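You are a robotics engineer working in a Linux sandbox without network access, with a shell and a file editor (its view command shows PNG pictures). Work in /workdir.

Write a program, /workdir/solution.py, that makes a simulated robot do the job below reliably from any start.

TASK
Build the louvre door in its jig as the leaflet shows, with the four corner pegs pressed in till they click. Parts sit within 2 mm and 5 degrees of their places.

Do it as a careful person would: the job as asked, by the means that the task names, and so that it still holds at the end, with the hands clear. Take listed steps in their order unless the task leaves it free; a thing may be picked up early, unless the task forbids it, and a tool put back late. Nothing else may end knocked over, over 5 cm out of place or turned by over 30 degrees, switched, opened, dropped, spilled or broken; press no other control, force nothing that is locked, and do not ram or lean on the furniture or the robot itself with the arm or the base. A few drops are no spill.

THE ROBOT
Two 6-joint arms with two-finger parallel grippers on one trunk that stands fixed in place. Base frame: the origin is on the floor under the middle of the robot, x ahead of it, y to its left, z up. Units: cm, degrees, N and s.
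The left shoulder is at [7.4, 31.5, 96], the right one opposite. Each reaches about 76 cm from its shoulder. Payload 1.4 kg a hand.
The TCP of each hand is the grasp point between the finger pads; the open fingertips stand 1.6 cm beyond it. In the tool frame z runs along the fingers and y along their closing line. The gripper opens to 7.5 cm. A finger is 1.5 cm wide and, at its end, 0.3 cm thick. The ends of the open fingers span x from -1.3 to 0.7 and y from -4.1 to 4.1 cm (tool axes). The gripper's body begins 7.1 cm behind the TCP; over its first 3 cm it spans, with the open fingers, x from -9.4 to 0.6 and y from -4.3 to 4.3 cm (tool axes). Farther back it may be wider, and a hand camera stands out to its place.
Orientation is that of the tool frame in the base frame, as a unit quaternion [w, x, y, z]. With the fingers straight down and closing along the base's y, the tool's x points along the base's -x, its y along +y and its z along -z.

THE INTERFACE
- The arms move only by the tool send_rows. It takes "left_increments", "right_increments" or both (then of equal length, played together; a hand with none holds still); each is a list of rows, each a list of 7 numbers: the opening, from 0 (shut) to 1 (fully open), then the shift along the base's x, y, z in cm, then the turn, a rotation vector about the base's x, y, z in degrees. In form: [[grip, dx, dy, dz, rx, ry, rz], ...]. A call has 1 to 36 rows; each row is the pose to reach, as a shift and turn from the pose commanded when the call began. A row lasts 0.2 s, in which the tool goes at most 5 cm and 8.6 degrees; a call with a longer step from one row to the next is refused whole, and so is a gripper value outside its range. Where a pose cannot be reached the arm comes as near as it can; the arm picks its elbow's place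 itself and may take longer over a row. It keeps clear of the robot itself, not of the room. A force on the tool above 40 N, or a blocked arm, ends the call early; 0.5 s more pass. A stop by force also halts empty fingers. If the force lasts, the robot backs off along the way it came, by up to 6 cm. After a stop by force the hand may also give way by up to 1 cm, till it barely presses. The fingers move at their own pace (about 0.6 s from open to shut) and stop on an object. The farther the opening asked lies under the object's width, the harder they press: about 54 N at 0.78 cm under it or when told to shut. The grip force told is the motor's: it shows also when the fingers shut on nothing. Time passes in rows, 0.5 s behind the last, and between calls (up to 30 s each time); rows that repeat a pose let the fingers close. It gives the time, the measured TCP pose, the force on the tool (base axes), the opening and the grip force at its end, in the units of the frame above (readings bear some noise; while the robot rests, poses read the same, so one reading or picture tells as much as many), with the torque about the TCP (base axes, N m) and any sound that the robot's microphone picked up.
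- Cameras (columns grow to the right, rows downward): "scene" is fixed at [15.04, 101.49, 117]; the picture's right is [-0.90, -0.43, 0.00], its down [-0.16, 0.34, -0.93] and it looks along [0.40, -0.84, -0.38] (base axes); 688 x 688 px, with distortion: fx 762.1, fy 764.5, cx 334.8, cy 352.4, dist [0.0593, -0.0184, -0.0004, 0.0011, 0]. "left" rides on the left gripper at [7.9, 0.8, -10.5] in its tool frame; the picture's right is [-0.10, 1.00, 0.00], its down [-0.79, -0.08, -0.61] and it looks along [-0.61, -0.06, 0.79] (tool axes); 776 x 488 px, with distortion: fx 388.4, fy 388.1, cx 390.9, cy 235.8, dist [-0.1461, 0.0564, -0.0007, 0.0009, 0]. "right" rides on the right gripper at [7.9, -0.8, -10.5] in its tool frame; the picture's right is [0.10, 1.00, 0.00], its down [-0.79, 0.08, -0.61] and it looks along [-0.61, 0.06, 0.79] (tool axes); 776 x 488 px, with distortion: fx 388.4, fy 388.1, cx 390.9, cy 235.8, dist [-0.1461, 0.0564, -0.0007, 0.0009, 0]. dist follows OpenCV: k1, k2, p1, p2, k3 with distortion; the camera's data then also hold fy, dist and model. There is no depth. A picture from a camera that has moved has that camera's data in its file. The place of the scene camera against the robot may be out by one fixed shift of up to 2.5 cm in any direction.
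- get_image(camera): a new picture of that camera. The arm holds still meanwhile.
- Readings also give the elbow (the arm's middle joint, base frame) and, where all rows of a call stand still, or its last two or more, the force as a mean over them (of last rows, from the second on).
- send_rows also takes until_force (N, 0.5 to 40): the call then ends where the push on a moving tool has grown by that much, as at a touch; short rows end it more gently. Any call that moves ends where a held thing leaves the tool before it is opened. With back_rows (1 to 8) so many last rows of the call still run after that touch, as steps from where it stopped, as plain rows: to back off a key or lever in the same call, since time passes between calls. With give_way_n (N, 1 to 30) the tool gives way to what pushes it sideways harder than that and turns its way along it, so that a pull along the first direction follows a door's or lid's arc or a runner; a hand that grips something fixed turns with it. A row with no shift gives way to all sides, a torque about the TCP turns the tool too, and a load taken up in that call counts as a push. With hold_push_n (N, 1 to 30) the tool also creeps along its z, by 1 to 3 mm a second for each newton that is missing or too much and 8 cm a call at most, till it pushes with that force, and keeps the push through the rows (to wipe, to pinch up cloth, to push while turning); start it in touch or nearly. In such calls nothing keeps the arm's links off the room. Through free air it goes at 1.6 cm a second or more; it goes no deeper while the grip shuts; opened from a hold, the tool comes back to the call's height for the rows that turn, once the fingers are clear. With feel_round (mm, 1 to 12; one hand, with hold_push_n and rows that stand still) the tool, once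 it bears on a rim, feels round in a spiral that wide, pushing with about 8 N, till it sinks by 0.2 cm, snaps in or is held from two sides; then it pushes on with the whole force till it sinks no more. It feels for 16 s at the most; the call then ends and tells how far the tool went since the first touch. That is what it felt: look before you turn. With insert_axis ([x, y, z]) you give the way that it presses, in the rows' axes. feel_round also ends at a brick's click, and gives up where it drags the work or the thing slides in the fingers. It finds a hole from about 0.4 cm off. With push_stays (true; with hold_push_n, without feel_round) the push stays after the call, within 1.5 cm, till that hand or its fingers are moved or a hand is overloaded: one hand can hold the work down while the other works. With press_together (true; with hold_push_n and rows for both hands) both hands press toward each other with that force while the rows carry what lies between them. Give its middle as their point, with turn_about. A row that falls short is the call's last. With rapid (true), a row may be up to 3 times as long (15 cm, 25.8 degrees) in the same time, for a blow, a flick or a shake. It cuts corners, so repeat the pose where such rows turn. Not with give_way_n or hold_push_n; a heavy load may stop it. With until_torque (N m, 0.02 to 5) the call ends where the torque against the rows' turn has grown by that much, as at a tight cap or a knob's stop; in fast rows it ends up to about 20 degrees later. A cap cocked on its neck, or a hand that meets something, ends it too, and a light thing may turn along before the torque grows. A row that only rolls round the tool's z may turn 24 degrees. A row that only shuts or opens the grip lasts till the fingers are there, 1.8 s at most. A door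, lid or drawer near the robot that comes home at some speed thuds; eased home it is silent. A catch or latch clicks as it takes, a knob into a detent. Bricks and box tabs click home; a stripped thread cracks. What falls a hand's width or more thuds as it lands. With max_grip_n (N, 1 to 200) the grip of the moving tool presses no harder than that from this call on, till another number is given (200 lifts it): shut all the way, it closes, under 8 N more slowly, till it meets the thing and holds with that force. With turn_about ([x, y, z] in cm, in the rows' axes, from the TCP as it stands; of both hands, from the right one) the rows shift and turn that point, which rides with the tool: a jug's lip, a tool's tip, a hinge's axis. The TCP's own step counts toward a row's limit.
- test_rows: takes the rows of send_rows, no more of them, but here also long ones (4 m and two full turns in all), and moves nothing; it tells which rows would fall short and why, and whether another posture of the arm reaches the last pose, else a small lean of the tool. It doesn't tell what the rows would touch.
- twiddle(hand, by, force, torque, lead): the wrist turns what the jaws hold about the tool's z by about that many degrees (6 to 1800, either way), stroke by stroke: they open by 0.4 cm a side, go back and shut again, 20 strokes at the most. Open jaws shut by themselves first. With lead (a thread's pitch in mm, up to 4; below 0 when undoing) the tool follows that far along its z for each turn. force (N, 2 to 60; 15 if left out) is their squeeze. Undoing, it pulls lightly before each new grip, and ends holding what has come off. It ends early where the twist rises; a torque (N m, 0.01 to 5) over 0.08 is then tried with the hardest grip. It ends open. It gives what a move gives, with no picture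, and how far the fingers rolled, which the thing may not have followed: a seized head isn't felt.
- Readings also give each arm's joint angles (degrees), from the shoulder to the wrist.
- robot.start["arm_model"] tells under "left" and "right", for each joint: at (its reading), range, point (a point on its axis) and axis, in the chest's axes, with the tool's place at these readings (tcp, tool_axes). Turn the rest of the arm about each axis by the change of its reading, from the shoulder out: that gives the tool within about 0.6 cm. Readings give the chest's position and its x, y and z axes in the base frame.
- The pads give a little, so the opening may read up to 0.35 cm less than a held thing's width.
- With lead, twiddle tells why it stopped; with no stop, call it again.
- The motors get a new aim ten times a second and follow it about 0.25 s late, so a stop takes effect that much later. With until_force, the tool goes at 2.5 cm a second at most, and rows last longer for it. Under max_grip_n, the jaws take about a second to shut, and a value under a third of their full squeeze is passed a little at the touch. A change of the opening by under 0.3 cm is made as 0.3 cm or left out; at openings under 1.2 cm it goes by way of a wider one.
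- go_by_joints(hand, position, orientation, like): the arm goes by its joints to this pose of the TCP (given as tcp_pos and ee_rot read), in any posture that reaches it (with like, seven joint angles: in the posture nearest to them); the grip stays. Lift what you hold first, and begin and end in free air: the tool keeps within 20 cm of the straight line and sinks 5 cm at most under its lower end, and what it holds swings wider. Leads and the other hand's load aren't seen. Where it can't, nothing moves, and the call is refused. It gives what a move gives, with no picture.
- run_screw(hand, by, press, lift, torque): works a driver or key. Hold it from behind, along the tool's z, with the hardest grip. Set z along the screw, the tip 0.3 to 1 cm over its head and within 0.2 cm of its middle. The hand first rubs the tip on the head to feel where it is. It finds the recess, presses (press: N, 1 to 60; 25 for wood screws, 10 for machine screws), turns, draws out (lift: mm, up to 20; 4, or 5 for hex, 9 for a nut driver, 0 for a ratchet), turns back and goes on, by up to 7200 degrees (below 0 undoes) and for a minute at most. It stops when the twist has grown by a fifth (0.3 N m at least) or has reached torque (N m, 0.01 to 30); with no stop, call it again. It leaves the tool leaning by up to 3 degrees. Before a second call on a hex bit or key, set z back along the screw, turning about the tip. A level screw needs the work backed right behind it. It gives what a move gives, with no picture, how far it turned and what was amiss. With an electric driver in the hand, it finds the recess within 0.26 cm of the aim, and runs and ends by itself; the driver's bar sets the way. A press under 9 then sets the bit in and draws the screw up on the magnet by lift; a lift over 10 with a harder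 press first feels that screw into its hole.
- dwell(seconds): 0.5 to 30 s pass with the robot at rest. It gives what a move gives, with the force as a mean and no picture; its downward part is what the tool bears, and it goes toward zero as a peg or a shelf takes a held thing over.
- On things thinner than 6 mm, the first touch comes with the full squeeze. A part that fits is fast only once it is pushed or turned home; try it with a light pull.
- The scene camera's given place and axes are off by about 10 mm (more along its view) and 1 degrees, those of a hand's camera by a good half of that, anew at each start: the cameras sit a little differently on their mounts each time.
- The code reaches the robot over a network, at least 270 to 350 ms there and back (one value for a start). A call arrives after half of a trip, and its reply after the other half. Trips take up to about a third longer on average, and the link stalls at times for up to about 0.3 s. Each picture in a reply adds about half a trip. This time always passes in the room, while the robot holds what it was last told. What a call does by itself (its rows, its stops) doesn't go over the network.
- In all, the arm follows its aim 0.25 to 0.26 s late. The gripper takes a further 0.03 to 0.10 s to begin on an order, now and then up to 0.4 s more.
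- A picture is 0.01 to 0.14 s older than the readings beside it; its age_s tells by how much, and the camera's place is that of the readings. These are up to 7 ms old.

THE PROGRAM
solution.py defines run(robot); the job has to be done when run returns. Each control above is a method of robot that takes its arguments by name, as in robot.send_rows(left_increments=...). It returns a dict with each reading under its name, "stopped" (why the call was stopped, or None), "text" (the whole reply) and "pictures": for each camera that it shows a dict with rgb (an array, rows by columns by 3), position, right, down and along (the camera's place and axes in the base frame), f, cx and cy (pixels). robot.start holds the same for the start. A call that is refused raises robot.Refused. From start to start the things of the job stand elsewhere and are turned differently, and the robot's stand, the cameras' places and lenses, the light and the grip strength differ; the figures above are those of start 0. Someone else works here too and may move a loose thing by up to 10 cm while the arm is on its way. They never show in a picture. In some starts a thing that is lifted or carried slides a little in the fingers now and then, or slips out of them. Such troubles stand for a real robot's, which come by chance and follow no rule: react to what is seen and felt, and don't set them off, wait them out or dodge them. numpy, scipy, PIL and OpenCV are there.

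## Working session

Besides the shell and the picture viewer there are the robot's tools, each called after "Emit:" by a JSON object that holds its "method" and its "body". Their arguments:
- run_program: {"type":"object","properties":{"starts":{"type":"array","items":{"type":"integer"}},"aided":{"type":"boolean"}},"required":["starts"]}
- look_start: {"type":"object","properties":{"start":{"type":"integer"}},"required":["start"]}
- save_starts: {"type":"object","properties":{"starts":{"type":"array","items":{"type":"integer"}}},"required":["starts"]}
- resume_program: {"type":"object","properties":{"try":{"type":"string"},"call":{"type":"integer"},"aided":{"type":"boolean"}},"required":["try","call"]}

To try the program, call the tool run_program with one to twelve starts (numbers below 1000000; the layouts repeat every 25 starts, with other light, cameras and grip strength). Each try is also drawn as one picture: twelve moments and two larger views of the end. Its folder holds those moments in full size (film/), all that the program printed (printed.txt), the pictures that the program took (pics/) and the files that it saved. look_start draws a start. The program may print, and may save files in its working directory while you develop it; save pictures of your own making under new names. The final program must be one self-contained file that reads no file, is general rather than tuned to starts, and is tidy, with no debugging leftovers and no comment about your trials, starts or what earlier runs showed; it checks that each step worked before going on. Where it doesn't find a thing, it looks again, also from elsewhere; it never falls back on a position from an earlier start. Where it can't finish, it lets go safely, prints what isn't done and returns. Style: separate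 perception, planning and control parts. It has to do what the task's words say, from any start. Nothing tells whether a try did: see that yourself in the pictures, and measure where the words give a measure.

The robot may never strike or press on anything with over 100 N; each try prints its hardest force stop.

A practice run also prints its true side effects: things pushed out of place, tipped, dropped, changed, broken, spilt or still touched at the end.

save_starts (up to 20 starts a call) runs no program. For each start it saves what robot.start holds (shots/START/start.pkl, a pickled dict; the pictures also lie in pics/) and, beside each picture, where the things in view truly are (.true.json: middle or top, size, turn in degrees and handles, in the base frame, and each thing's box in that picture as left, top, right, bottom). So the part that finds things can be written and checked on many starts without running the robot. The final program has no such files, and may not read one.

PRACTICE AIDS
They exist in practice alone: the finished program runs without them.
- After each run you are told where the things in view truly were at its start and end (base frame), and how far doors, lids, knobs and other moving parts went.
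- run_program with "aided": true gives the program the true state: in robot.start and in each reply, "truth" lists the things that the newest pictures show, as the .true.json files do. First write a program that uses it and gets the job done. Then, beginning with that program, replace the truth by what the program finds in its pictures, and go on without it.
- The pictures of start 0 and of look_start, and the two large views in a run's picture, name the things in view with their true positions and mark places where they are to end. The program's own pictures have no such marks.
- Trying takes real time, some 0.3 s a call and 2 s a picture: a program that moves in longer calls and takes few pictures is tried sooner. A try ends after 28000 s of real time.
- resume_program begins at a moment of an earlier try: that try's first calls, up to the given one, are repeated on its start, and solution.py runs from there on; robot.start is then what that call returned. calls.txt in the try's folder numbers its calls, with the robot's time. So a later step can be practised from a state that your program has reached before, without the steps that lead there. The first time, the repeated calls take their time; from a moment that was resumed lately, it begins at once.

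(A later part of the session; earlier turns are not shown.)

```bash
cd /workdir && cat src/e_scene.py src/f_planning.py
```

```text
# ======================================================================================
# Perception: the jig and the parts on the bench
# ======================================================================================

JIG = jig_shape()
CHEST = Blocks.box((-15, -43.8, 79), (16.3, 43.8, 85.2))
ARM_NOISE = spread(0.08, 0.08, 0.08, 0.15, 0.15, 0.15)
PLAY = spread(0.03, 0.03, 0.01, 0.05, 0.03, 0.15)


class Scene:
    """What is known about the bench."""

    def __init__(self, calibration):
        self.calibration, self.parts, self.steps = calibration, [], leaflet_steps()
        self.fixtures = CHEST + Blocks.box((0, -120, 60), (120, 120, BENCH))
        self.red_at_foot = 0.0

    @property
    def jig(self):
        return self.calibration.jig()

    @property
    def seats(self):
        return list(itertools.chain(*self.steps))

    def door(self, without=None):
        """The jig with the parts in it as one shape."""
        shape = Shape()
        shape.include(JIG, np.eye(4))
        for seat in self.seats:
            if seat.taken is not None and seat is not without and seat.kind is not PEG:
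                shape.include(seat.kind.shape, seat.taken)
        return shape

    def keep_off_leaflet(self):
        """The leaflet leans back on a stand behind the jig."""
        foot = shift(self.jig[0, 3] + 19.5, self.jig[1, 3], BENCH) @ turn(y=24)
        self.fixtures += Blocks.box((0, -22, -1), (12, 22, 32), foot)

    def loose(self, without=None):
        return sum((part.blocks for part in self.parts if part is not without), Blocks())

    def obstacles(self, without=None):
        return self.fixtures + self.door().blocks.moved(self.jig) + self.loose(without)

    def known(self, kind):
        return [part for part in self.parts if part.kind is kind]

    def missing(self, kind):
        return kind.count - len(self.known(kind)) - sum(seat.kind is kind and seat.taken is not None for seat in self.seats)

    def arm_doubt(self, view, place):
        """Covariance of a pose in a picture that stems from the arm, as a twist about that pose."""
        if view.doubt is None:
            view.doubt = self.calibration.tool_spread(view.hand, backward(view.hand, view.reading)) + 2 * ARM_NOISE
        return carry_spread(view.doubt, inverse(place) @ view.tool)

    # ---- the jig

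    def find_jig(self, view):
        """Search the whole picture for the jig."""
        self.calibration.hold_jig()
        door = self.door()
        fits = [locate(view, door, guess @ turn(z=180 * ((guess[:3, 0] @ self.jig[:3, 0]) < 0)),
                       self.arm_doubt(view, guess) + spread(1, 1, 0.1, 0.1, 0.1, 3), searches=3)
                for guess in propose([view], (16.1, 13.3), is_jig_green, JIG_FLOOR, 3)]
        fits = [fit for fit in fits if fit.share > 0.55 and fit.count > 90]
        if not fits:
            return None
        fit = max(fits, key=lambda fit: fit.merit)
        self.calibration.forget_jig(fit.pose)
        return self.learn(view, fit)

    def sight_jig(self, view, others=Blocks()):
        """The jig's pose as this picture shows it, or None."""
        self.calibration.loosen_jig(0.03, 0.06)
        fit = locate(view, self.door(), self.jig, self.arm_doubt(view, self.jig), others + self.loose() + CHEST)
        LOG(f"    door v{view.number} n={fit.count} s={fit.share:.2f}", to_twist(inverse(view.tool) @ self.jig @ inverse(fit.pose) @ view.tool))  # dev
        if fit.share < 0.5 or fit.count < 30:
            return None
        return self.learn(view, fit)

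    def learn(self, view, fit):
        tool_in_jig = inverse(fit.pose) @ view.tool
        cov = carry_spread(2 * np.linalg.inv(fit.information + 0.1 * np.eye(6)), inverse(tool_in_jig)) + ARM_NOISE
        self.calibration.learn(view.hand, backward(view.hand, view.reading), tool_in_jig, cov)
        view.tool = self.calibration.truly(view.hand, view.reading)
        return view.tool @ inverse(tool_in_jig)

    def weigh_corners(self, view, jig):
        """Gather evidence on which end of the jig has the red corners."""
        for end, side in itertools.product(BOTH, BOTH):
            points = apply(jig, [(end * 15.3, side * y, 1.0) for y in (9.5, 10.3, 11.0)]
                           + [(end * x, side * 12.3, 1.0) for x in (12.5, 13.3, 14.0)])
            red, green, _ = view.colours(points[view.shows(points)]).T
            self.red_at_foot -= end * np.sum((red - green) / (red + green + 1) - 0.2)

    def sight_seated(self, view, jig, seat, guess, cov, others=Blocks()):
        """Fit a part that lies in the jig; the poses are in the jig's frame."""
        fit = locate(view, seat.kind.shape, jig @ guess, cov, others + self.door(seat).blocks.moved(jig))
        fit.pose = inverse(jig) @ fit.pose
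        return fit

    def sight_guides(self, view, jig, seat, others):
        """The parts that lead another one in have some play in the jig."""
        for guide in seat.guides:
            fit = self.sight_seated(view, jig, guide, guide.taken, PLAY, others)
            if fit.share > 0.6:
                guide.taken = level(fit.pose, guide.nominal[2, 3])

    # ---- loose parts

    def follow(self, part, views, others):
        """Correct a part's pose by each picture that shows it; gives its pose as the last of them shows it."""
        def cover(view):
            return (view.shows(part.spine) / np.linalg.norm(part.spine - view.camera[:3, 3], axis=1)).mean()

        shown = None
        for view in sorted((view for view in views if cover(view) > 0.003), key=cover, reverse=True)[:4]:
            total = part.cov + self.arm_doubt(view, part.pose)
            fit = locate(view, part.kind.shape, part.pose, total, others, searches=1 + 2 * (len(views) == 1))
            move = to_twist(inverse(part.pose) @ fit.pose)
            coloured = part.kind.coloured(view, fit.pose, others)
            part.hits += coloured * fit.count - move @ np.linalg.solve(total, move)
            part.seen += len(fit.seen)
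            if coloured * fit.share > 0.4 and fit.count > 12:
                gain, shown = part.cov @ np.linalg.inv(total), fit
                part.pose = part.pose @ from_twist(gain @ move)
                part.cov, part.looks = part.cov - gain @ (total - fit.cov) @ gain.T, part.looks + 1
        return shown

    def candidates(self, views, kinds, rolls, heights, count):
        """Parts of these like kinds, rolled about their length by one of these angles, that the pictures may show."""
        first, others = kinds[0], self.obstacles()
        length, width, depth = np.take(first.size, [0, 2, 1] if rolls[0] % 180 else [0, 1, 2])
        cov = spread(0.1 * length + 0.3, 0.3, *first.askew, 1 + 10 / length)
        for height, group in itertools.product(heights, [[view] for view in views] if first is PEG else [views]):
            for top in propose(group, (min(length, 11.2), width), first.has_colour, height, count):
                if others.distance(top[None, :3, 3])[0] > 0.2:
                    tries = [Part(kind, top @ shift(z=-depth) @ turn(z=yaw) @ turn(x=roll), carry_spread(cov, turn(x=-roll)))
                             for kind in kinds for roll in rolls for yaw in ((0,) if kind.symmetries[1:] else (0, 180))]
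                    for part in tries:
                        self.follow(part, views, others)
                    yield max(tries, key=lambda part: part.merit)

    def discover(self, views, kinds, rolls, heights):
        """Note the parts of these kinds that are still missing and that the pictures show."""
        missing = sum(map(self.missing, kinds))
        found = self.candidates(views, kinds, rolls, heights, missing + 3) if missing else ()
        for part in sorted(found, key=lambda part: -part.merit):
            if part.share > part.kind.least_share and part.looks >= 2 and self.missing(part.kind) > 0 \
                    and not any(part.overlaps(other) for other in self.parts):
                self.parts.append(part)
                LOG(f"  found {part.kind.name} {part.pose[:3, 3]} yaw {heading(part.pose):.0f} tilt {tilt(part.pose):.0f} share {part.share:.2f}")  # dev

    # ---- the part in the hand

    def sight_held(self, view, kind, held, fresh):
        """A held part's pose in the tool frame; it may have slid in the fingers."""
        steady, slid = spread(0.04, 0.02, 0.04, 0.15, 0.4, 0.15), spread(0.5, 0.04, 0.4, 0.7, 5, 0.7)
        options = []
        for cov, handicap in ((spread(0.25, 0.05, 0.2, 0.7, 2, 0.7) if fresh else steady, 0), (slid, 8)):
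            fit = locate(view, kind.shape, view.tool @ held, carry_spread(cov, inverse(held) @ shift(z=1.0)))
            options.append((fit.merit - handicap, fit))
        fit = max(options, key=lambda option: option[0])[1]
        LOG(f"    held v{view.number} n={fit.count} s={fit.share:.2f}", to_twist(inverse(held) @ inverse(view.tool) @ fit.pose), "SLID" * (fit is options[1][1]))  # dev
        return inverse(view.tool) @ fit.pose if fit.share > 0.45 else None


# ======================================================================================
# Planning: clearances, routes, viewpoints
# ======================================================================================

FINGERTIPS = shift(z=FINGER_TIP)


def pointing(yaw=0.0, pitch=0.0, roll=0.0):
    """Fingers down with the camera on the -x side; a positive pitch lowers the camera's side."""
    return turn(z=yaw) @ turn(x=roll) @ turn(y=180 - pitch)


@functools.cache
def gripper_cloud(opening):
    """Balls that cover the gripper, its camera and the wrist: x, y, z and radius, in the tool frame."""
    balls = []
    along, rear, thick = np.array(FINGER_SECTIONS)[::-1].T
    for z in (1.6, 1.1, 0.6, 0.0, -0.6, -1.2, -2, -3, -4, -5, -6.1):
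        back, out = np.interp(z, along, rear), np.interp(z, along, thick)
        balls += [(x, side * (opening / 2 + y), z, 0.05 * (FINGER_TIP - z))
                  for x in np.linspace(back, FINGER_FRONT, 4) for y in (0, out) for side in BOTH]
    balls += [(x, y, z, 0.7) for x in (0.4, -3, -6, -9.2) for y in (-4.2, 0, 4.2) for z in (-7.2, -10)]
    balls += [(-4.4, 0, -13, 3.6), (-4.4, 0, -17, 5.5), (1, 0, -12, 1.0), (4.5, 0, -11.5, 1.2), (8.3, 0, -11, 2.1)]
    return np.array(balls)


def clearance(tool, opening, obstacles, load=None):
    """The least gap between the obstacles and the gripper, or the points that it carries."""
    balls = gripper_cloud(round(opening, 1))
    if load is not None:
        balls = np.vstack([balls, np.c_[load, np.zeros(len(load))]])
    return (obstacles.near(tool[:3, 3], 26).distance(apply(tool, balls[:, :3])) - balls[:, 3]).min()


def joint_path(hand, stations, step=3.5, swing=6.0):
    """Tool poses, one to a row, that pass through these joint angles."""
    path = []
    for start, end in zip(stations, stations[1:]):
        probes = [forward(hand, joints) for joints in np.linspace(start, end, 7)]
        moves = np.array([to_twist(inverse(a) @ b) for a, b in zip(probes, probes[1:])])
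        rows = 6 * max(np.linalg.norm(moves[:, :3], axis=1).max() / step,
                       np.linalg.norm(moves[:, 3:], axis=1).max() / swing)
        path += [forward(hand, joints) for joints in np.linspace(start, end, int(rows) + 2)[1:]]
    return path


def routes(hand, start, end):
    """Ways from one pose to another, from the shortest to the widest."""
    def raised(tool, height, inward):
        joints = backward(hand, shift(z=height) @ tool)
        joints += np.array([0, -1, 1, 0, 0, 0]) * (inward + max(0, 28 - joints[2]) / 2)
        return np.clip(joints, JOINT_LOW + 2, JOINT_HIGH - 2)

    first, last = backward(hand, start), backward(hand, end)
    yield joint_path(hand, [first, last])
    for height, inward in ((2, 0), (4, 0), (7, 0), (5, 6), (10, 0), (10, 10), (14, 20)):
        yield joint_path(hand, [first, raised(start, height, inward), raised(end, height, inward), last])


def viewpoints(target, distance, yaw, pitch=0.0, roll=0.0):
    """Tool poses whose camera sees the target above the fingertips, from the wanted one outward."""
    options = sorted(itertools.product(range(0, -181, -15), BOTH, range(-30, 51, 5), (1, 0.85, 0.7, 1.2)),
                     key=lambda o: (o[0] / 35) ** 2 + ((o[2] - pitch) / 15) ** 2 + ((o[3] - 1) / 0.2) ** 2)
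    for aside, side, dip, share in options:
        eye_line = shift(*(share * distance * rot(y=-22) @ (0, 0, -1) - (7.9, 0, -10.5)))
        yield pose(target) @ pointing(yaw + side * aside, dip, roll) @ eye_line


# ======================================================================================
# Planning: how to take a part so that it can be put where it is wanted
# ======================================================================================

@dataclasses.dataclass
class Plan:
    cost: float
    hand: str
    part: Part
    held: np.ndarray        # the part's pose in the tool frame
    width: float
    opening: float
    target: np.ndarray      # the part's pose in the jig's frame


def rest_frames(part):
    """Frames in the part whose z points up and whose y crosses it, each with the half width and the half height."""
    length, width, depth = part.kind.size
    if part.kind is not PEG:
        quarter = max(range(4), key=lambda k: (part.pose @ turn(x=90 * k))[2, 2] + 0.3 * (k == 0))
        return [(part.pose @ turn(x=90 * quarter) @ end, *((depth, width) if quarter % 2 else (width, depth)))
                for end in END_FOR_END]
    if abs(part.pose[2, 0]) > 0.7:
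        return [(pose(part.pose[:3, 3], rot(z=yaw)), width, length) for yaw in range(0, 360, 15)]
    spin = np.degrees(np.arctan2(-part.pose[2, 1], part.pose[2, 2]))
    return [(part.pose @ turn(x=spin) @ end, width, depth) for end in END_FOR_END]


def grips(part):
    """Tool poses that take the part from above, with their costs and the width between the fingers."""
    kind, options = part.kind, []
    for (frame, width, height), pitch in itertools.product(rest_frames(part), range(-40, 46 if kind is PEG else 41, 5)):
        corner = max(FINGER_FRONT * np.sin(np.radians(pitch)), -0.72 * np.sin(np.radians(pitch)))
        lowest = max(height - kind.grip_depth, 0.03 - height)
        for change in (0.45 * (pitch > 40),) if kind is PEG else (0, -1.5, -3, -4.5, 1.2):
            tips = frame @ shift(-kind.grip_offset - change, 0, lowest + corner) @ pointing(0, pitch)
            options.append((tips @ shift(z=-FINGER_TIP), ((pitch + 5) / 20) ** 2 + (change / 1.5) ** 2, 2 * width))
    return map(np.array, zip(*options))


def reach_costs(calibration, hand, tools):
    """The cost of working near the joints' limits at these poses and just above them."""
    room = np.minimum(calibration.room(hand, tools), calibration.room(hand, shift(z=3) @ tools))
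    return np.where((room > 3) & (tools[..., 2, 2] < -0.5), (np.maximum(14 - room, 0) / 5) ** 2, np.inf)


def best_plan(scene, part, targets, extras=None):
    """The best way to move a part to one of these poses in the jig's frame with one grip, or None."""
    obstacles, plans = scene.obstacles(part), []
    picks, costs, widths = grips(part)
    holds = inverse(picks) @ part.pose
    places = scene.jig @ np.array(targets)[None] @ inverse(holds)[:, None]

    @functools.cache
    def at_pick(k):
        gaps = [(clearance(picks[k], widths[k] + 2 * margin, obstacles), margin) for margin in (0.7, 0.5, 0.3)]
        gap, margin = max(gaps, key=lambda entry: min(entry[0] + 0.1, entry[1]))
        return gap, widths[k] + 2 * margin

    def gap_cost(gap):
        return np.inf if gap < 0.02 else 8 * max(0, 0.45 - gap)

    for hand in HANDS:
        total = (costs + reach_costs(scene.calibration, hand, picks))[:, None] + reach_costs(scene.calibration, hand, places)
        total += 0 if extras is None else extras
        for k, t in np.transpose(np.unravel_index(np.argsort(total, None), total.shape))[:400]:
            if total[k, t] >= min((plan.cost for plan in plans), default=np.inf):
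                break
            gap, opening = at_pick(k)
            cost = total[k, t] + gap_cost(gap)
            if cost < np.inf:
                cost += gap_cost(clearance(places[k, t], widths[k] + 0.6, obstacles))
                plans += [Plan(cost, hand, part, holds[k], widths[k], opening, targets[t])] * bool(cost < np.inf)
    return min(plans, key=lambda plan: plan.cost, default=None)


def plan_to_seat(scene, part, seat):
    return best_plan(scene, part, [seat.pose @ symmetry for symmetry in seat.kind.symmetries])


def centred(held):
    """A part's pose in the tool frame once the fingers have shut on it."""
    across = max(held[:3, :3].T, key=lambda axis: abs(axis[1]))
    square = pose(matrix=rot(*np.degrees(np.cross(across * np.sign(across[1]), (0, 1, 0))))) @ held
    return shift(y=-square[1, 3]) @ square
```

```bash
cd /workdir && cat src/h_control.py src/k_job.py
```

```text
# ======================================================================================
# Control: one arm with its gripper and camera
# ======================================================================================

FULL_OPENING, NARROW = 7.5, 1.3
JOINT_LAG = np.array([0.1, 0.33, 0.15, 0.2, 0.2, 0.1])


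class Arm:
    """Moves are given as true poses of the tool; the calibration turns them into what the motors read."""

    def __init__(self, robot, hand, calibration):
        self.robot, self.hand, self.calibration = robot, hand, calibration
        self.note(robot.start)
        self.aim, self.lead, self.opening = self.reading, np.zeros(6), self.width
        self.given_mount = inverse(self.reading) @ picture_pose(robot.start["pictures"][hand])
        self.mount = self.given_mount

    def note(self, reply):
        w, x, y, z = reply[f"{self.hand}_ee_rot"]
        self.reading = pose(reply[f"{self.hand}_tcp_pos"], Rotation.from_quat([x, y, z, w]).as_matrix())
        self.width, self.reply = reply[f"{self.hand}_gripper_width"], reply

    @property
    def tool(self):
        return self.calibration.truly(self.hand, self.reading)

    def as_read(self, tool):
        return self.calibration.as_read(self.hand, tool)

    def reaches(self, tool, room=2.0):
        return joint_room(backward(self.hand, self.as_read(tool))) > room

    def rows(self, readings):
        """Rows for as many of these poses as one call takes; each joint is led by what friction holds it back."""
        def led(reading):
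            joints = backward(self.hand, reading)
            return forward(self.hand, joints + self.lead) @ inverse(forward(self.hand, joints)) @ reading

        start, rows = led(self.aim), []
        for reading in readings[:36]:
            if np.linalg.norm(rotvec(reading[:3, :3] @ start[:3, :3].T)) > 125:
                break
            change = backward(self.hand, reading) - backward(self.hand, self.aim)
            self.aim, self.lead = reading, np.clip(self.lead + 2 * change, -JOINT_LAG, JOINT_LAG)
            at = led(reading)
            rows.append(np.r_[self.opening / FULL_OPENING, at[:3, 3] - start[:3, 3], rotvec(at[:3, :3] @ start[:3, :3].T)])
        return np.round(rows, 4).tolist()

    def play(self, readings, **options):
        """Send these poses as rows; tells whether they all ran."""
        while readings:
            rows = self.rows(readings)
            reply = self.robot.send_rows(**{f"{self.hand}_increments": rows}, **options)
            self.note(reply)
            if reply["stopped"] or any("out of reach" in key for key in reply):
                self.aim, self.lead = self.reading, np.zeros(6)
                return False
            readings = readings[len(rows):]
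        return True

    def trace(self, tools, step=2.0, **options):
        """Go through these poses in straight lines."""
        return self.play(self.bridge(map(self.as_read, tools), step), **options)

    def move(self, tool, step=2.0, **options):
        return self.trace([tool], step, **options)

    def miss(self, tool, points):
        return np.linalg.norm(apply(self.tool, points) - apply(tool, points), axis=1).max()

    def settle(self, tool, points=((0, 0, FINGER_TIP),), tolerance=0.12, tries=4):
        """In free air: correct the aim until these points of the tool are where they should be."""
        for _ in range(tries):
            if self.miss(tool, points) < tolerance:
                break
            self.aim = between(self.aim, self.reading, 0.65)
            self.move(tool)

    def grip(self, opening, **options):
        self.opening = opening
        self.play([self.aim], **options)

    def travel(self, tool, obstacles, load=None, opening=None):
        """Go to a pose by the shortest way that is free."""
        widest = max(self.width, opening or 0)

        def gap(reading):
            return clearance(self.calibration.truly(self.hand, reading), widest, obstacles, load)

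        end = self.as_read(tool)
        needed, tried = min(1.2, gap(self.aim) - 0.1, gap(end) - 0.1), []
        for path in routes(self.hand, self.aim, end):
            tried.append((min(map(gap, path)), path))
            if tried[-1][0] > needed:
                break
        least, path = max(tried, key=lambda entry: entry[0])
        if least < min(needed, 0):
            raise Trouble("no free way for the arm")
        self.opening = self.opening if opening is None else opening
        if not self.play(self.bridge(path + [end])):
            raise Trouble("the arm was stopped on its way")

    def bridge(self, path, step=4.3):
        """The same path with rows put in where a step is too long."""
        rows = [self.aim]
        for reading in path:
            move = to_twist(inverse(rows[-1]) @ reading)
            count = int(max(np.linalg.norm(move[:3]) / step, np.linalg.norm(move[3:]) / min(6.8, 3 * step))) + 1
            rows += [between(rows[-1], reading, row / count) for row in range(1, count + 1)]
        return rows[1:]

    def look(self):
        picture = self.robot.get_image(camera=self.hand)["pictures"][self.hand]
        self.reading = picture_pose(picture) @ inverse(self.given_mount)
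        return View(picture, self.tool, self.mount, self.width, self.hand, self.reading)

    def find_camera(self, pictures):
        """Find where the camera truly sits from the fingers in these pictures, each given with its opening."""
        prior = carry_spread(spread(0.3, 0.3, 0.8, 0.35, 0.35, 0.35), self.given_mount)
        place, cov = np.eye(4), prior
        for picture, opening in pictures:
            fit = locate(View(picture, np.eye(4), self.given_mount), finger_shape(self.hand, opening), place, cov, searches=4)
            if fit.share > 0.6:
                place, cov = fit.pose, fit.cov
        self.mount = inverse(place) @ self.given_mount
        return cov is not prior


# ======================================================================================
# The job
# ======================================================================================

class Job:
    def __init__(self, robot):
        self.robot = robot
        self.calibration = Calibration()
        self.scene = Scene(self.calibration)
        self.arms = {hand: Arm(robot, hand, self.calibration) for hand in HANDS}
        self.busy = set(HANDS)

    def park(self, hand):
        if hand in self.busy:
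            side = SIDE[hand]
            self.arms[hand].travel(shift(26, 48 * side, 96) @ pointing(20 * side, 10), self.scene.obstacles(), opening=NARROW)
            self.busy.remove(hand)

    def use(self, hand):
        """This arm, with the other one out of the way."""
        self.park(HANDS[hand == "left"])
        self.busy.add(hand)
        return self.arms[hand]

    def look_at(self, hand, target, distance, yaw, pitch=0.0, roll=0.0):
        arm, obstacles = self.use(hand), self.scene.obstacles()
        for tool in viewpoints(target, distance, yaw, pitch, roll):
            if tool[2, 3] > 85 and joint_room(backward(hand, tool)) > 0 and arm.reaches(tool) \
                    and clearance(tool, NARROW, obstacles) > 2.5:
                arm.travel(tool, obstacles, opening=NARROW)
                return arm.look()
        raise Trouble("no place to look from")

    def find_jig(self):
        for hand, x, y in (("right", 44, 2), ("left", 40, 10), ("right", 32, -10), ("left", 52, 20), ("right", 52, -15)):
            if self.scene.find_jig(self.look_at(hand, (x, y, JIG_FLOOR), 36, -25 * SIDE[hand], 5)) is not None:
                return
        raise Trouble("the jig was not found")

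    def calibrate(self):
        """Find the cameras on the hands, the jig, and the errors of both arms."""
        for hand, arm in self.arms.items():
            wide = (self.robot.start["pictures"][hand], arm.width)
            self.park(hand)
            arm.find_camera([wide, (arm.look().picture, arm.width)])
        self.find_jig()
        self.scene.keep_off_leaflet()
        for hand in ("right", "left"):
            side = SIDE[hand]
            for x, y, distance, yaw, pitch, roll in ((-4, 0, 30, -25, 10, 0), (-5, 4, 27, -90, 10, -20), (4, 4, 25, -85, 20, 30),
                                                     (-3, 0, 26, 10, 30, 0), (-8, 6, 24, 40, -5, 0)):
                target = self.scene.jig[:3, 3] + (x, y * side, 0)
                view = self.look_at(hand, target, distance, yaw * side, pitch, roll * side)
                jig = self.scene.sight_jig(view)
                if jig is not None:
                    self.scene.weigh_corners(view, jig)
        if self.scene.red_at_foot < 0:
            self.calibration.state[-1] += 180

    # ---- finding the parts

    def survey(self, hand, stations):
        """Pictures from stations given as place from the jig, distance, yaw and pitch."""
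        views = []
        for x, y, *how in stations:
            with contextlib.suppress(Trouble):
                views.append(self.look_at(hand, (max(self.scene.jig[0, 3] + x, 26), self.scene.jig[1, 3] + y, 76), *how))
        return views

    def survey_right(self):
        views = self.survey("right", ((-15, -22, 34, 0), (0, -22, 34, 0), (14, -22, 34, 0, 10), (14, -45, 34, 0, 10),
                                      (0, -45, 34, 0), (-15, -45, 34, 0), (0, -36, 32, 80), (0, -22, 28, 80, 10)))
        self.scene.discover(views, [RAIL, LEFT_STILE, RIGHT_STILE], (0,), (77.7, 76.8))
        self.scene.discover(views, [TRAY], (0,), (75.9,))
        self.scene.discover(views, [PEG], (0,), (75.4,))

    def survey_left(self):
        views = self.survey("left", ((-10, 32, 34, 0), (6, 32, 34, 0), (0, 44, 32, -80), (0, 25, 30, -80)))
        self.scene.discover(views, [STRIP], (0, 180, 40, -40), (76.9, 76, 75))
        self.scene.discover(views, [SLAT], (0,), (77.7,))

    # ---- moving one part

    def pick(self, plan):
        """Take the part and lift it; from then on plan.held is its pose in the tool frame."""
        scene, part, arm = self.scene, plan.part, self.use(plan.hand)
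        arm.travel(shift(z=4.5) @ part.pose @ inverse(plan.held), scene.obstacles(), opening=plan.opening)
        view = arm.look()
        fit = scene.follow(part, [view], scene.obstacles(part))
        if fit is None or fit.share < part.kind.least_share:
            scene.parts.remove(part)
            raise Trouble(f"the {part.kind.name} is not where it was")
        LOG(f"    part v{view.number} n={fit.count} s={fit.share:.2f}", to_twist(inverse(part.pose) @ fit.pose))  # dev
        tool = fit.pose @ inverse(plan.held)
        arm.move(shift(z=part.kind.grip_depth + 0.5) @ tool)
        arm.settle(shift(z=part.kind.grip_depth + 0.5) @ tool, tolerance=0.18)
        if part.kind is PEG:
            arm.move(shift(z=-0.45) @ tool, step=0.5)
        else:
            arm.move(tool, step=0.8)
            arm.settle(tool, tolerance=0.2, tries=2)
        LOG("    at grip", to_twist(inverse(tool) @ arm.tool))  # dev
        plan.held = inverse(arm.tool) @ fit.pose
        arm.grip(0)
        LOG(f"    width {arm.width:.2f}")  # dev
        scene.parts.remove(part)
        if abs(arm.width - plan.width + 0.12) > 0.3:
            arm.grip(plan.opening)
            arm.move(shift(z=4.5) @ tool)
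            raise Trouble(f"the grip missed the {part.kind.name}")
        plan.held = centred(plan.held)
        arm.move(shift(z=4.5) @ tool, step=1.2)
        self.check_held(arm, plan, arm.look(), fresh=True)

    def check_held(self, arm, plan, view, fresh=False):
        held = self.scene.sight_held(view, plan.part.kind, plan.held, fresh) if arm.width > plan.width - 0.4 else None
        if held is None:
            raise Trouble(f"the {plan.part.kind.name} is not in the hand")
        plan.held = held

    def sight_seat(self, arm, plan, seat):
        """Look at the held part and at the door; gives the jig's pose as seen from here."""
        view = arm.look()
        self.check_held(arm, plan, view)
        load = plan.part.kind.shape.blocks.moved(view.tool @ plan.held)
        jig = self.scene.sight_jig(view, load)
        if jig is None:
            raise Trouble("the jig is not where it was")
        self.scene.sight_guides(view, jig, seat, load)
        return jig

    def insert(self, plan, seat):
        scene, arm, kind = self.scene, self.arms[plan.hand], plan.part.kind

        def tools(jig):
            return [jig @ station @ seat.turned_like(seat.pose, plan.target) @ inverse(plan.held) for station in seat.stations()]

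        def off():  # dev
            t, p = jig @ seat.turned_like(seat.pose, plan.target), arm.tool @ plan.held  # dev
            s = (jig @ seat.pose)[:3, :3]  # dev
            return np.r_[s.T @ (p[:3, 3] - t[:3, 3]), s.T @ rotvec(p[:3, :3] @ t[:3, :3].T)]  # dev

        arm.travel(shift(z=1.0) @ tools(scene.jig)[0], scene.obstacles(), load=apply(plan.held, kind.shape.points[::3]))
        jig = self.sight_seat(arm, plan, seat)
        for attempt in range(6):
            load, (above, dipped, *onward) = apply(plan.held, kind.corners), tools(jig)
            arm.move(above, step=0.8)
            arm.settle(above, load, tolerance=0.18)
            LOG("   above  ", off())  # dev
            for tool in [dipped] + onward:
                arm.move(tool, step=0.4)
                LOG("   station", off())  # dev
            jig = self.sight_seat(arm, plan, seat)
            LOG("   seen   ", off())  # dev
            home = seat.turned_like(seat.pose, plan.target)
            if np.abs(apply(inverse(jig) @ arm.tool @ plan.held, kind.corners) - apply(home, kind.corners)).max() < 0.25:
                break
            arm.move(shift(*(jig @ seat.pose)[:3, 2] * (seat.lead_in[0][3] + 0.3)) @ arm.tool, step=0.8)
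        else:
            raise Trouble(f"the {seat.name} does not go in")
        tool = arm.tool
        arm.move(tool)
        arm.grip(plan.width + (0.5 if kind is SLAT else 1.4))
        arm.move(shift(*(jig @ seat.pose)[:3, 2] * 4) @ tool, step=1.0)
        seat.taken = home
        view = arm.look()
        jig = scene.sight_jig(view)
        fit = scene.sight_seated(view, jig, seat, seat.taken, spread(0.15, 0.15, 0.2, 1.5, 0.7, 0.7))
        LOG(f"  RESULT {seat.name} tries {attempt + 1} s={fit.share:.2f}", to_twist(inverse(seat.turned_like(seat.nominal, fit.pose)) @ fit.pose))  # dev
        seat.taken = level(fit.pose, seat.nominal[2, 3]) if kind is not SLAT and kind is not PEG else fit.pose
```

```bash
cd /workdir && for f in hooks x3 x5 x6 tools t26 t28; do echo "#### $f"; cat dev/$f.py; done; cat summ.py
```

```text
#### hooks


# ---- development hooks
import pickle, time
np.set_printoptions(precision=2, suppress=True, linewidth=200)
class Counter:
    def __init__(s, robot): s._r=robot; s.n=0; s.t=0
    def __getattr__(s, k):
        f=getattr(s._r,k)
        if k in('start','Refused'): return f
        def g(**kw):
            s.n+=1; r=f(**kw); s.t=r.get('time',s.t)
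            if r.get('stopped'): LOG('   STOP',s.n,r['stopped'][:150])
            for key in r:
                if 'sound' in key or 'reach' in key: LOG('   NOTE',s.n,key,r[key])
            return r
        return g
VIEWS=[0]
_look=Arm.look
def look(self):
    v=_look(self); v.number=VIEWS[0]; VIEWS[0]+=1
    d={k:x for k,x in v.picture.items() if k!='rgb'}
    d['png']=cv2.imencode('.png',v.rgb)[1]
    pickle.dump(dict(pic=d,tool=v.tool,mount=v.mount,opening=self.width,hand=v.hand,reading=v.reading,call=self.robot.n,cal=(self.calibration.state.copy(),self.calibration.cov.copy())),open(f'v{v.number:03d}.pkl','wb'))
    return v
Arm.look=look
LOGF=open('log.txt','w'); ROBOT=[None]
def LOG(*a): print(f'[{ROBOT[0].n}]',*a,file=LOGF,flush=True)
_ci=Counter.__init__
def ci(s,robot): _ci(s,robot); ROBOT[0]=s
Counter.__init__=ci
KINDS={k.name:k for k in (LEFT_STILE,RIGHT_STILE,RAIL,PEG,SLAT,STRIP,TRAY)}
class _P(pickle.Pickler):
    def persistent_id(s,o):
        if isinstance(o,Kind): return ('kind',o.name)
        if isinstance(o,Counter): return ('robot',)
        if isinstance(o,type) and o.__name__ in globals() and globals()[o.__name__] is o and o.__module__==Job.__module__: return ('cls',o.__name__)
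        if isinstance(o,dict) and 'pictures' in o and 'text' in o: return ('reply',)
        if isinstance(o,list) and any(o is v for v in LEAD_IN.values()): return ('lead',[k for k,v in LEAD_IN.items() if v is o][0])
    def reducer_override(s,o):
        if type(o).__module__==Job.__module__ and not isinstance(o,type) and hasattr(o,'__dict__') and not callable(o): return (object.__new__,(type(o),),o.__dict__)
        return NotImplemented
def checkpoint(job):
    _P(open(f'ck{ROBOT[0].n}.pkl','wb')).dump(job); LOG('CHECKPOINT')
def restore(robot,path):
    class U(pickle.Unpickler):
        def persistent_load(s,i): return {'kind':lambda:KINDS[i[1]],'robot':lambda:robot,'cls':lambda:globals()[i[1]],'reply':lambda:None,'lead':lambda:LEAD_IN[i[1]]}[i[0]]()
    job=U(open(path,'rb')).load(); robot.n=int(path.split('ck')[-1][:-4]); return job
def refresh(job):
    for new,old in zip(itertools.chain(*leaflet_steps()),job.scene.seats):
        old.lead_in=new.lead_in; old.nominal=new.nominal
#### x3
def run(robot):
    robot=Counter(robot); job=Job(robot); job.calibrate(); job.survey_right(); sc=job.scene
    for seat in sc.steps[0]+sc.steps[1]:
        checkpoint(job)
        plan=min(filter(None,(plan_to_seat(sc,p,seat) for p in sc.known(seat.kind))),key=lambda p:p.cost)
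        LOG('==',seat.name,plan.hand,round(plan.cost,1),round(plan.opening,1))
        job.pick(plan); job.insert(plan,seat)
    for h in HANDS: job.park(h)
    checkpoint(job)
#### x5
def run(robot):
    robot=Counter(robot); job=restore(robot,'/workdir/runs/016_start20/ck199.pkl'); sc=job.scene; refresh(job)
    p=Part(PEG,sc.jig@shift(-3.15,-1.92,.74),spread(.1,.1,.03,.01,.3,2)); sc.parts.append(p)
    spot=shift(7.5,0,PANEL+.49)
    plan=best_plan(sc,p,[spot@s for s in ROUND]); arm=job.arms[plan.hand]
    job.pick(plan)
    tool=sc.jig@plan.target@inverse(plan.held)
    arm.travel(shift(z=4.5)@tool,sc.obstacles(),load=apply(plan.held,PEG.corners)); v=arm.look(); job.check_held(arm,plan,v); jig=sc.sight_jig(v)
    tool=jig@plan.target@inverse(plan.held); arm.move(shift(z=-.3)@tool,step=.7); arm.grip(2.4); arm.move(shift(z=4.5)@tool,step=1)
    v=arm.look(); jig=sc.sight_jig(v); f=locate(v,PEG.shape,jig@spot,spread(.7,1,.03,.01,.3,10),searches=4); LOG('lying',f.share,to_twist(inverse(jig)@f.pose))
    p=Part(PEG,sc.jig@inverse(jig)@f.pose,spread(.05,.1,.03,.01,.3,1)); sc.parts.append(p); checkpoint(job)
    seat=sc.steps[2][3]; plan=plan_to_seat(sc,p,seat); arm=job.arms[plan.hand]
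    LOG('==',seat.name,plan.hand,round(plan.cost,1),round(plan.opening,1),plan.held[:3,3],plan.held[:3,0])
    job.pick(plan); job.plan=plan; checkpoint(job)
    tools=lambda jig: jig@seat.stations(seat.turned_like(seat.pose,plan.target)@inverse(plan.held))
    def off():
        p=inverse(jig)@arm.tool@plan.held; a=p[:3,0]*np.sign(p[2,0]); return np.r_[p[:3,3]-1.5*a-(*seat.pose[:2,3],2.8),np.degrees(np.arcsin(a[:2]))]
    arm.travel(shift(z=1.0)@tools(sc.jig)[0],sc.obstacles(),load=apply(plan.held,PEG.corners))
    jig=job.sight_seat(arm,plan,seat); above,*rest=tools(jig); LOG('u',(inverse(jig)@above)[:3,2])
    arm.move(above,step=.8); arm.settle(above,apply(plan.held,PEG.corners),.12); LOG('above',off()); arm.look(); checkpoint(job)
    for t in rest: arm.move(t,step=.4); LOG('station',off()); arm.look()
    jig=job.sight_seat(arm,plan,seat); LOG('seen',off())
    t=arm.tool; arm.move(t); arm.grip(2.0); arm.move(shift(z=4)@t,step=1); arm.look()
    job.look_at(plan.hand,apply(sc.jig,seat.pose[:3,3]),16,60,25); checkpoint(job)
#### x6
def run(robot):
    robot=Counter(robot); job=restore(robot,'/workdir/runs/018_start20/ck245.pkl'); sc=job.scene; arm=job.use('right'); seat=sc.steps[2][3]
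    def at(jig,z): return jig@shift(*seat.pose[:2,3],z)@pointing(90,12)@shift(-.2,0,-1.6)
    arm.travel(at(sc.jig,7),sc.obstacles(),opening=0); v=arm.look(); jig=sc.sight_jig(v)
    def peg(v,jig):
        f=sc.sight_seated(v,jig,seat,shift(*seat.pose[:2,3],2.5)@turn(y=90),spread(.7,.06,.06,.01,1,1)); LOG('peg',f.count,f.share,f.pose[:3,3])
    peg(v,jig)
    arm.move(at(jig,5.2)); arm.settle(at(jig,5.2))
    for z in (4,3,2,1,0,-1,-2,-3,-4):
        arm.move(at(jig,z),step=.5); LOG(z,apply(inverse(jig)@arm.tool,(.2,0,1.6))-(*seat.pose[:2,3],0),rotvec(at(jig,z)[:3,:3].T@arm.tool[:3,:3]),arm.reply['right_contact_force'],[(k,v) for k,v in arm.reply.items() if k not in('text','truth','pictures') and not k.startswith(('left','right','chest'))])
    arm.move(at(jig,7),step=1);v=arm.look(); jig=sc.sight_jig(v); peg(v,jig)
    job.look_at('right',apply(sc.jig,seat.pose[:3,3]),16,60,25); checkpoint(job)
#### tools
import sys,pickle,glob,json,time
sys.path.insert(0,'/workdir/dev')
from lib import *
import lib
from mont import mont
np.set_printoptions(precision=2,suppress=True,linewidth=200)
def q2R(q): return Rotation.from_quat([q[1],q[2],q[3],q[0]]).as_matrix()
def start(s): return pickle.load(open(f'/workdir/shots/{s}/start.pkl','rb'))
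def given_mount(st,h): return inverse(pose(st[h+'_tcp_pos'],q2R(st[h+'_ee_rot'])))@picture_pose(st['pictures'][h])
def draw(v,shape,T,fit=None,z=1,im=None,others=None,gamma=1,col=(0,0,255)):
    if im is None:
        im=v.rgb if gamma==1 else (255*(v.rgb/255.)**gamma).astype(np.uint8)
        im=cv2.resize(im,None,fx=z,fy=z,interpolation=cv2.INTER_CUBIC)
    seen,pts,px,al=visible_edges(v,shape,T,others)
    hit=dict(zip(fit.seen,fit.hits)) if fit is not None else None
    for i,p,t,fr in zip(seen,(px+.5)*z-.5,al*max(2,z),v.free[v.indices(px)]):
        if not fr: continue
        c=col if hit is None or hit.get(i,False) else (255,0,255)
        cv2.line(im,tuple(((p-t)*16).astype(int)),tuple(((p+t)*16).astype(int)),c,1,cv2.LINE_AA,4)
    return im
def fit_params(items,P,keys,reach=3,iters=6,verbose=True):
    """items: dicts with view, build(P), pose, guess, cov, others."""
    for it in range(iters):
        H=np.eye(len(keys))*2.;b=np.zeros(len(keys))
        for d in items:
            v=d['view'];S=d['build'](P)
            f=refine_pose(v,S,d['pose'],d['guess'],d['cov'],d.get('others'),(reach,)); d['pose']=T=f.pose; d['fit']=f
            seen,pts,px,al=visible_edges(v,S,T,d.get('others')); k=v.free[v.indices(px)]; seen,pts,px,al=seen[k],pts[k],px[k],al[k]
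            if len(seen)<6: continue
            n,off,st=edge_peaks(v,px,al,reach); ap=np.sqrt(st)*np.exp(-.5*(off/(reach*.5))**2); j=ap.argmax(1); r=np.arange(len(j)); e=off[r,j]
            w=(ap[r,j]>1e-3)/(1+(e/(reach/3))**2)**2
            eye=(inverse(T)@v.camera)[:3,3]
            Jp=np.stack([((v.pixels(apply(T@from_twist(s),pts))-px)*n).sum(1) for s in np.eye(6)*.01],1)/.01
            Jm=np.stack([((v.pixels(apply(T,d['build']({**P,k:P[k]+.01}).edges(eye)[0][seen]))-px)*n).sum(1) for k in keys],1)/.01
            K0=np.linalg.inv(d['cov']); A=Jp.T@(Jp*w[:,None])+K0; B=Jp.T@(Jm*w[:,None]); K=np.linalg.solve(A,B)
            H+=Jm.T@(Jm*w[:,None])-B.T@K; b+=Jm.T@(w*e)-K.T@(Jp.T@(w*e)-K0@to_twist(inverse(d['guess'])@T))
        for k,x in zip(keys,np.linalg.solve(H,b)): P[k]+=float(x)
    if verbose: print({k:round(P[k],3) for k in keys},'share',np.mean([d['fit'].share for d in items]).round(2))

def fit_groups(groups,P,keys,reach=3,iters=6,prior=2.):
    """groups: dicts with pose, guess, cov, looks=[(view, build, others)]"""
    n=len(keys)
    for it in range(iters):
        H=np.eye(n)*prior;b=np.zeros(n);back=[];res=[]
        for g in groups:
            T=g['pose'];K0=np.linalg.inv(g['cov']);A=K0.copy();B=np.zeros((6,n));a=-K0@to_twist(inverse(g['guess'])@T)
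            for v,build,others in g['looks']:
                S=build(P); seen,pts,px,al=visible_edges(v,S,T,others); k=v.free[v.indices(px)]; seen,pts,px,al=seen[k],pts[k],px[k],al[k]
                if len(seen)<6: continue
                nn,off,st=edge_peaks(v,px,al,reach); ap=np.sqrt(st)*np.exp(-.5*(off/(reach*.5))**2); j=ap.argmax(1); r=np.arange(len(j)); e=off[r,j]
                ok=ap[r,j]>1e-3; w=ok/(1+(e/(reach/3))**2)**2; res.append(np.where(ok,e,9))
                eye=(inverse(T)@v.camera)[:3,3]
                Jp=np.stack([((v.pixels(apply(T@from_twist(s),pts))-px)*nn).sum(1) for s in np.eye(6)*.01],1)/.01
                Jm=np.stack([((v.pixels(apply(T,build({**P,k:P[k]+.01}).edges(eye)[0][seen]))-px)*nn).sum(1) for k in keys],1)/.01 if n else np.zeros((len(e),0))
                A+=Jp.T@(Jp*w[:,None]);B+=Jp.T@(Jm*w[:,None]);a+=Jp.T@(w*e);H+=Jm.T@(Jm*w[:,None]);b+=Jm.T@(w*e)
            K=np.linalg.solve(A,B);H-=B.T@K;b-=K.T@a;back.append((np.linalg.solve(A,a),K))
        d=np.linalg.solve(H,b)
        for k,x in zip(keys,d): P[k]+=float(x)
        for g,(x,K) in zip(groups,back): g['pose']=g['pose']@from_twist(x-K@d)
    e=np.concatenate(res); sd=np.sqrt(np.diag(np.linalg.inv(H)))
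    print(' '.join(f'{k}={P[k]:.3f}({s:.2f})' for k,s in zip(keys,sd)),'share',np.mean(np.abs(e)<1.3).round(2),'rms',np.sqrt(np.mean(e[np.abs(e)<1.3]**2)).round(2))
def rec(run,k): return pickle.load(open(glob.glob(f'/workdir/runs/{run:03d}_*')[0]+f'/p{k:03d}.pkl','rb'))
def read_tool(r):
    h=r['cam']; return pose(r['read'][h+'_tcp_pos'],q2R(r['read'][h+'_ee_rot']))
def true_mount(s,h):
    st=start(s); X=given_mount(st,h); c=carry_spread(spread(.3,.3,.8,.35,.35,.35),X)
    f=locate(View(st['pictures'][h],np.eye(4),X),finger_shape(h,st[h+'_gripper_width']),np.eye(4),c,searches=4)
    return inverse(f.pose)@X
def run_views(run,s,ks):
    M={h:true_mount(s,h) for h in HANDS}; out={}
    for k in ks:
        r=rec(run,k); h=r['cam']; out[k]=View(r['pic'],picture_pose(r['pic'])@inverse(given_mount(start(s),h)),M[h],r['read'][h+'_gripper_width'])
    return out
def truth(s):
    th={}
    for c in ['scene','right','left']:
        for t in json.load(open(f'/workdir/shots/{s}/pics/000_{c}.true.json'))['things']: th[(t['name'],tuple(t['centre']))]=t
    return [t for k,t in sorted(th.items())]
def true_pose(t): return pose((*t['centre'][:2],t['foot_top_z'][0]),rot(z=t['yaw']+(90 if t['size'][1]>t['size'][0] else 0)))
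def crop(v,box,z,gamma=1):
    x0,y0,x1,y1=box; return cv2.resize((255*(v.rgb[y0:y1,x0:x1]/255.)**gamma).astype(np.uint8),None,fx=z,fy=z,interpolation=cv2.INTER_CUBIC)
def rundir(run): return glob.glob(f"/workdir/runs/{run:03d}_*")[0] if isinstance(run,int) else f"/workdir/runs/{run[0]:03d}_start{run[1]}"
def load_view(run,k):
    d=pickle.load(open(rundir(run)+f'/v{k:03d}.pkl','rb')); p=dict(d['pic']); p['rgb']=cv2.imdecode(p.pop('png'),1)
    v=View(p,d['tool'],d['mount'],d['opening'],d['hand'],d['reading']); v.rec=d; v.number=k; return v
def save(name,ims,cols=2):
    h=max(i.shape[0] for i in ims); w=max(i.shape[1] for i in ims); rows=-(-len(ims)//cols); out=np.zeros((rows*h,cols*w,3),np.uint8)
    for k,i in enumerate(ims): out[k//cols*h:k//cols*h+i.shape[0],k%cols*w:k%cols*w+i.shape[1]]=i
    cv2.imwrite(name,out[...,::-1])
#### t26
from tools import *
import os
n=len(glob.glob(rundir(int(sys.argv[1]))+'/v*.pkl'))
ims=[crop(load_view(int(sys.argv[1]),k),(280,60,520,300),2,.7)[::1] for k in range(n)]
save('/tmp/a.png',[cv2.resize(i,(280,280),interpolation=cv2.INTER_AREA) for i in ims],5)
#### t28
from tools import *
def scene(x,y):
    c=Calibration(); c.state[-3:]=x,y,0; s=Scene(c); s.keep_off_leaflet()
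    for seat in s.steps[0]+s.steps[1]: seat.taken=seat.nominal
    return s
def best(s,hand,tip,pitch,yaws=range(-180,180,5),op=1.8,need=.15):
    ob=s.obstacles(); out=[]
    for yaw in yaws:
        t=s.jig@shift(*tip)@pointing(yaw,pitch)@shift(z=-1.6); r=min(joint_room(backward(hand,t)),joint_room(backward(hand,shift(z=3)@t)))
        out.append((r,yaw,t))
    for r,yaw,t in sorted(out,key=lambda o:-o[0]):
        if clearance(t,op,ob)>need: return f'{r:4.0f}@{yaw:4d}'
    return '   -     '
for x in (35,38,41,44):
  for y in (-1,14):
    s=scene(x,y); row=f'{x} {y:3d} '
    for p,z in ((-45,4.6),(47,4.6),(0,4)):
        row+=f'|{p}:'+' '.join(best(s,h,(e*12.7,9.7*SIDE[h],z),p) for e in (1,-1) for h in HANDS)
    print(row)
print('panel')
for x in (35,38,41,44):
  for y in (-1,14):
    s=scene(x,y); row=f'{x} {y:3d} '
    for tip,p in (((7,0,.75),45),((6,4,.75),45),((6,-4,.75),45),((-7,4,.8),-40),((-7,-4,.8),-40),((0,5,2.1),-45),((0,-5,2.1),-45)):
        row+=f'|'+' '.join(best(s,h,tip,p,need=.01) for h in HANDS)
    print(row)
import json,sys,pickle
for s in map(int,sys.argv[1:]):
    th={}
    for c in ['scene','right','left']:
        for t in json.load(open(f'shots/{s}/pics/000_{c}.true.json'))['things']:
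            th[(t['name'],tuple(t['centre']))]=t
    d=pickle.load(open(f'shots/{s}/start.pkl','rb'))
    print('== start',s,'L',d['left_tcp_pos'],'R',d['right_tcp_pos'],'chest',d['chest position'], 'scene',d['pictures']['scene']['position'])
    sl=[t for k,t in sorted(th.items()) if t['name']=='louvre slat']
    for k,t in sorted(th.items()):
        if t['name']=='louvre slat' and t is not sl[0] and t is not sl[-1]: continue
        print('  ',t['name'],t['centre'],t['size'],t['yaw'],t['tilt'],t['foot_top_z'],{a:b for a,b in t.items() if a not in('name','centre','size','yaw','tilt','foot_top_z','box')})
    print('   nslats',len(sl))
```

```bash
cd /workdir && python3 summ.py 20 0 13 | cut -c1-220; ls runs | tail -8; ls runs/019_start20
```

```text
== start 20 L [28.76, 27.23, 96.59] R [29.59, -40.39, 96.26] chest [-0.03, -0.01, 96.02] scene [ 11.85  97.39 114.58]
   cover strip [38.6, 49.0, 76.0] [3.4, 21.6, 1.9] -91.0 0 [75.1, 77.0] {}
   cover strip [38.7, 54.8, 76.0] [3.4, 21.6, 1.9] -91.0 0 [75.1, 77.0] {}
   lapped rail [37.4, -24.1, 76.3] [23.0, 3.6, 2.8] 2.0 0 [74.9, 77.7] {}
   lapped rail [37.6, -30.5, 76.3] [23.0, 3.6, 2.8] 2.0 0 [74.9, 77.7] {}
   left slotted stile [37.0, -11.1, 76.3] [3.6, 29.0, 2.8] -88.0 0 [74.9, 77.7] {}
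   louvre jig [37.5, 9.0, 75.8] [26.6, 32.2, 3.6] -90.0 0 [74.0, 77.6] {}
   louvre slat [24.3, 37.4, 76.4] [17.3, 0.6, 2.6] -91.0 0 [75.1, 77.7] {}
   louvre slat [49.1, 36.8, 76.4] [17.3, 0.6, 2.6] -91.0 0 [75.1, 77.7] {}
   right slotted stile [37.2, -17.5, 76.3] [3.6, 29.0, 2.8] -88.0 0 [74.9, 77.7] {}
   nslats 9
== start 0 L [20.81, 51.21, 102.83] R [27.33, -1.65, 96.62] chest [-0.03, -0.01, 96.0] scene [ 15.04 101.49 117.  ]
   cover strip [50.2, 60.4, 76.0] [3.4, 21.6, 1.9] -88.0 0 [75.1, 77.0] {}
   cover strip [50.4, 54.6, 76.0] [3.4, 21.6, 1.9] -88.0 0 [75.1, 77.0] {}
   lapped rail [52.5, -24.9, 76.3] [23.0, 3.6, 2.8] 0.0 0 [74.9, 77.7] {}
   lapped rail [52.5, -18.5, 76.3] [23.0, 3.6, 2.8] 0.0 0 [74.9, 77.7] {}
   left slotted stile [52.5, -5.5, 76.3] [3.6, 29.0, 2.8] -90.0 0 [74.9, 77.7] {}
   louvre jig [48.6, 13.2, 75.8] [26.6, 32.2, 3.6] 93.0 0 [74.0, 77.6] {}
   louvre slat [36.8, 42.2, 76.4] [17.3, 0.6, 2.6] -88.0 0 [75.1, 77.7] {}
   louvre slat [61.6, 43.1, 76.4] [17.3, 0.6, 2.6] -88.0 0 [75.1, 77.7] {}
   right slotted stile [52.5, -11.9, 76.3] [3.6, 29.0, 2.8] -90.0 0 [74.9, 77.7] {}
   nslats 9
== start 13 L [24.48, 48.46, 101.24] R [27.39, -44.11, 98.89] chest [-0.0, -0.0, 96.01] scene [  9.53 114.44 143.14]
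   cover strip [53.3, 49.9, 76.0] [3.4, 21.6, 1.9] -89.0 0 [75.1, 77.0] {}
   cover strip [53.4, 44.1, 76.0] [3.4, 21.6, 1.9] -89.0 0 [75.1, 77.0] {}
   lapped rail [52.5, -34.9, 76.3] [23.0, 3.6, 2.8] 0.0 0 [74.9, 77.7] {}
   lapped rail [52.5, -28.5, 76.3] [23.0, 3.6, 2.8] 0.0 0 [74.9, 77.7] {}
   left slotted stile [52.5, -15.5, 76.3] [3.6, 29.0, 2.8] -90.0 0 [74.9, 77.7] {}
   louvre jig [52.5, 4.0, 75.8] [26.6, 32.2, 3.6] -90.0 0 [74.0, 77.6] {}
   louvre slat [39.6, 32.0, 76.4] [17.3, 0.6, 2.6] -89.0 0 [75.1, 77.7] {}
   louvre slat [64.4, 32.4, 76.4] [17.3, 0.6, 2.6] -89.0 0 [75.1, 77.7] {}
   right slotted stile [52.5, -21.9, 76.3] [3.6, 29.0, 2.8] -90.0 0 [74.9, 77.7] {}
   nslats 9
013_start12
013_start20
014_start20
015_start20
016_start20
017_start20
018_start20
019_start20
calls.txt
ck263.pkl
film
film.png
log.txt
pics
printed.txt
solution.py
v000.pkl
v001.pkl
v002.pkl
```

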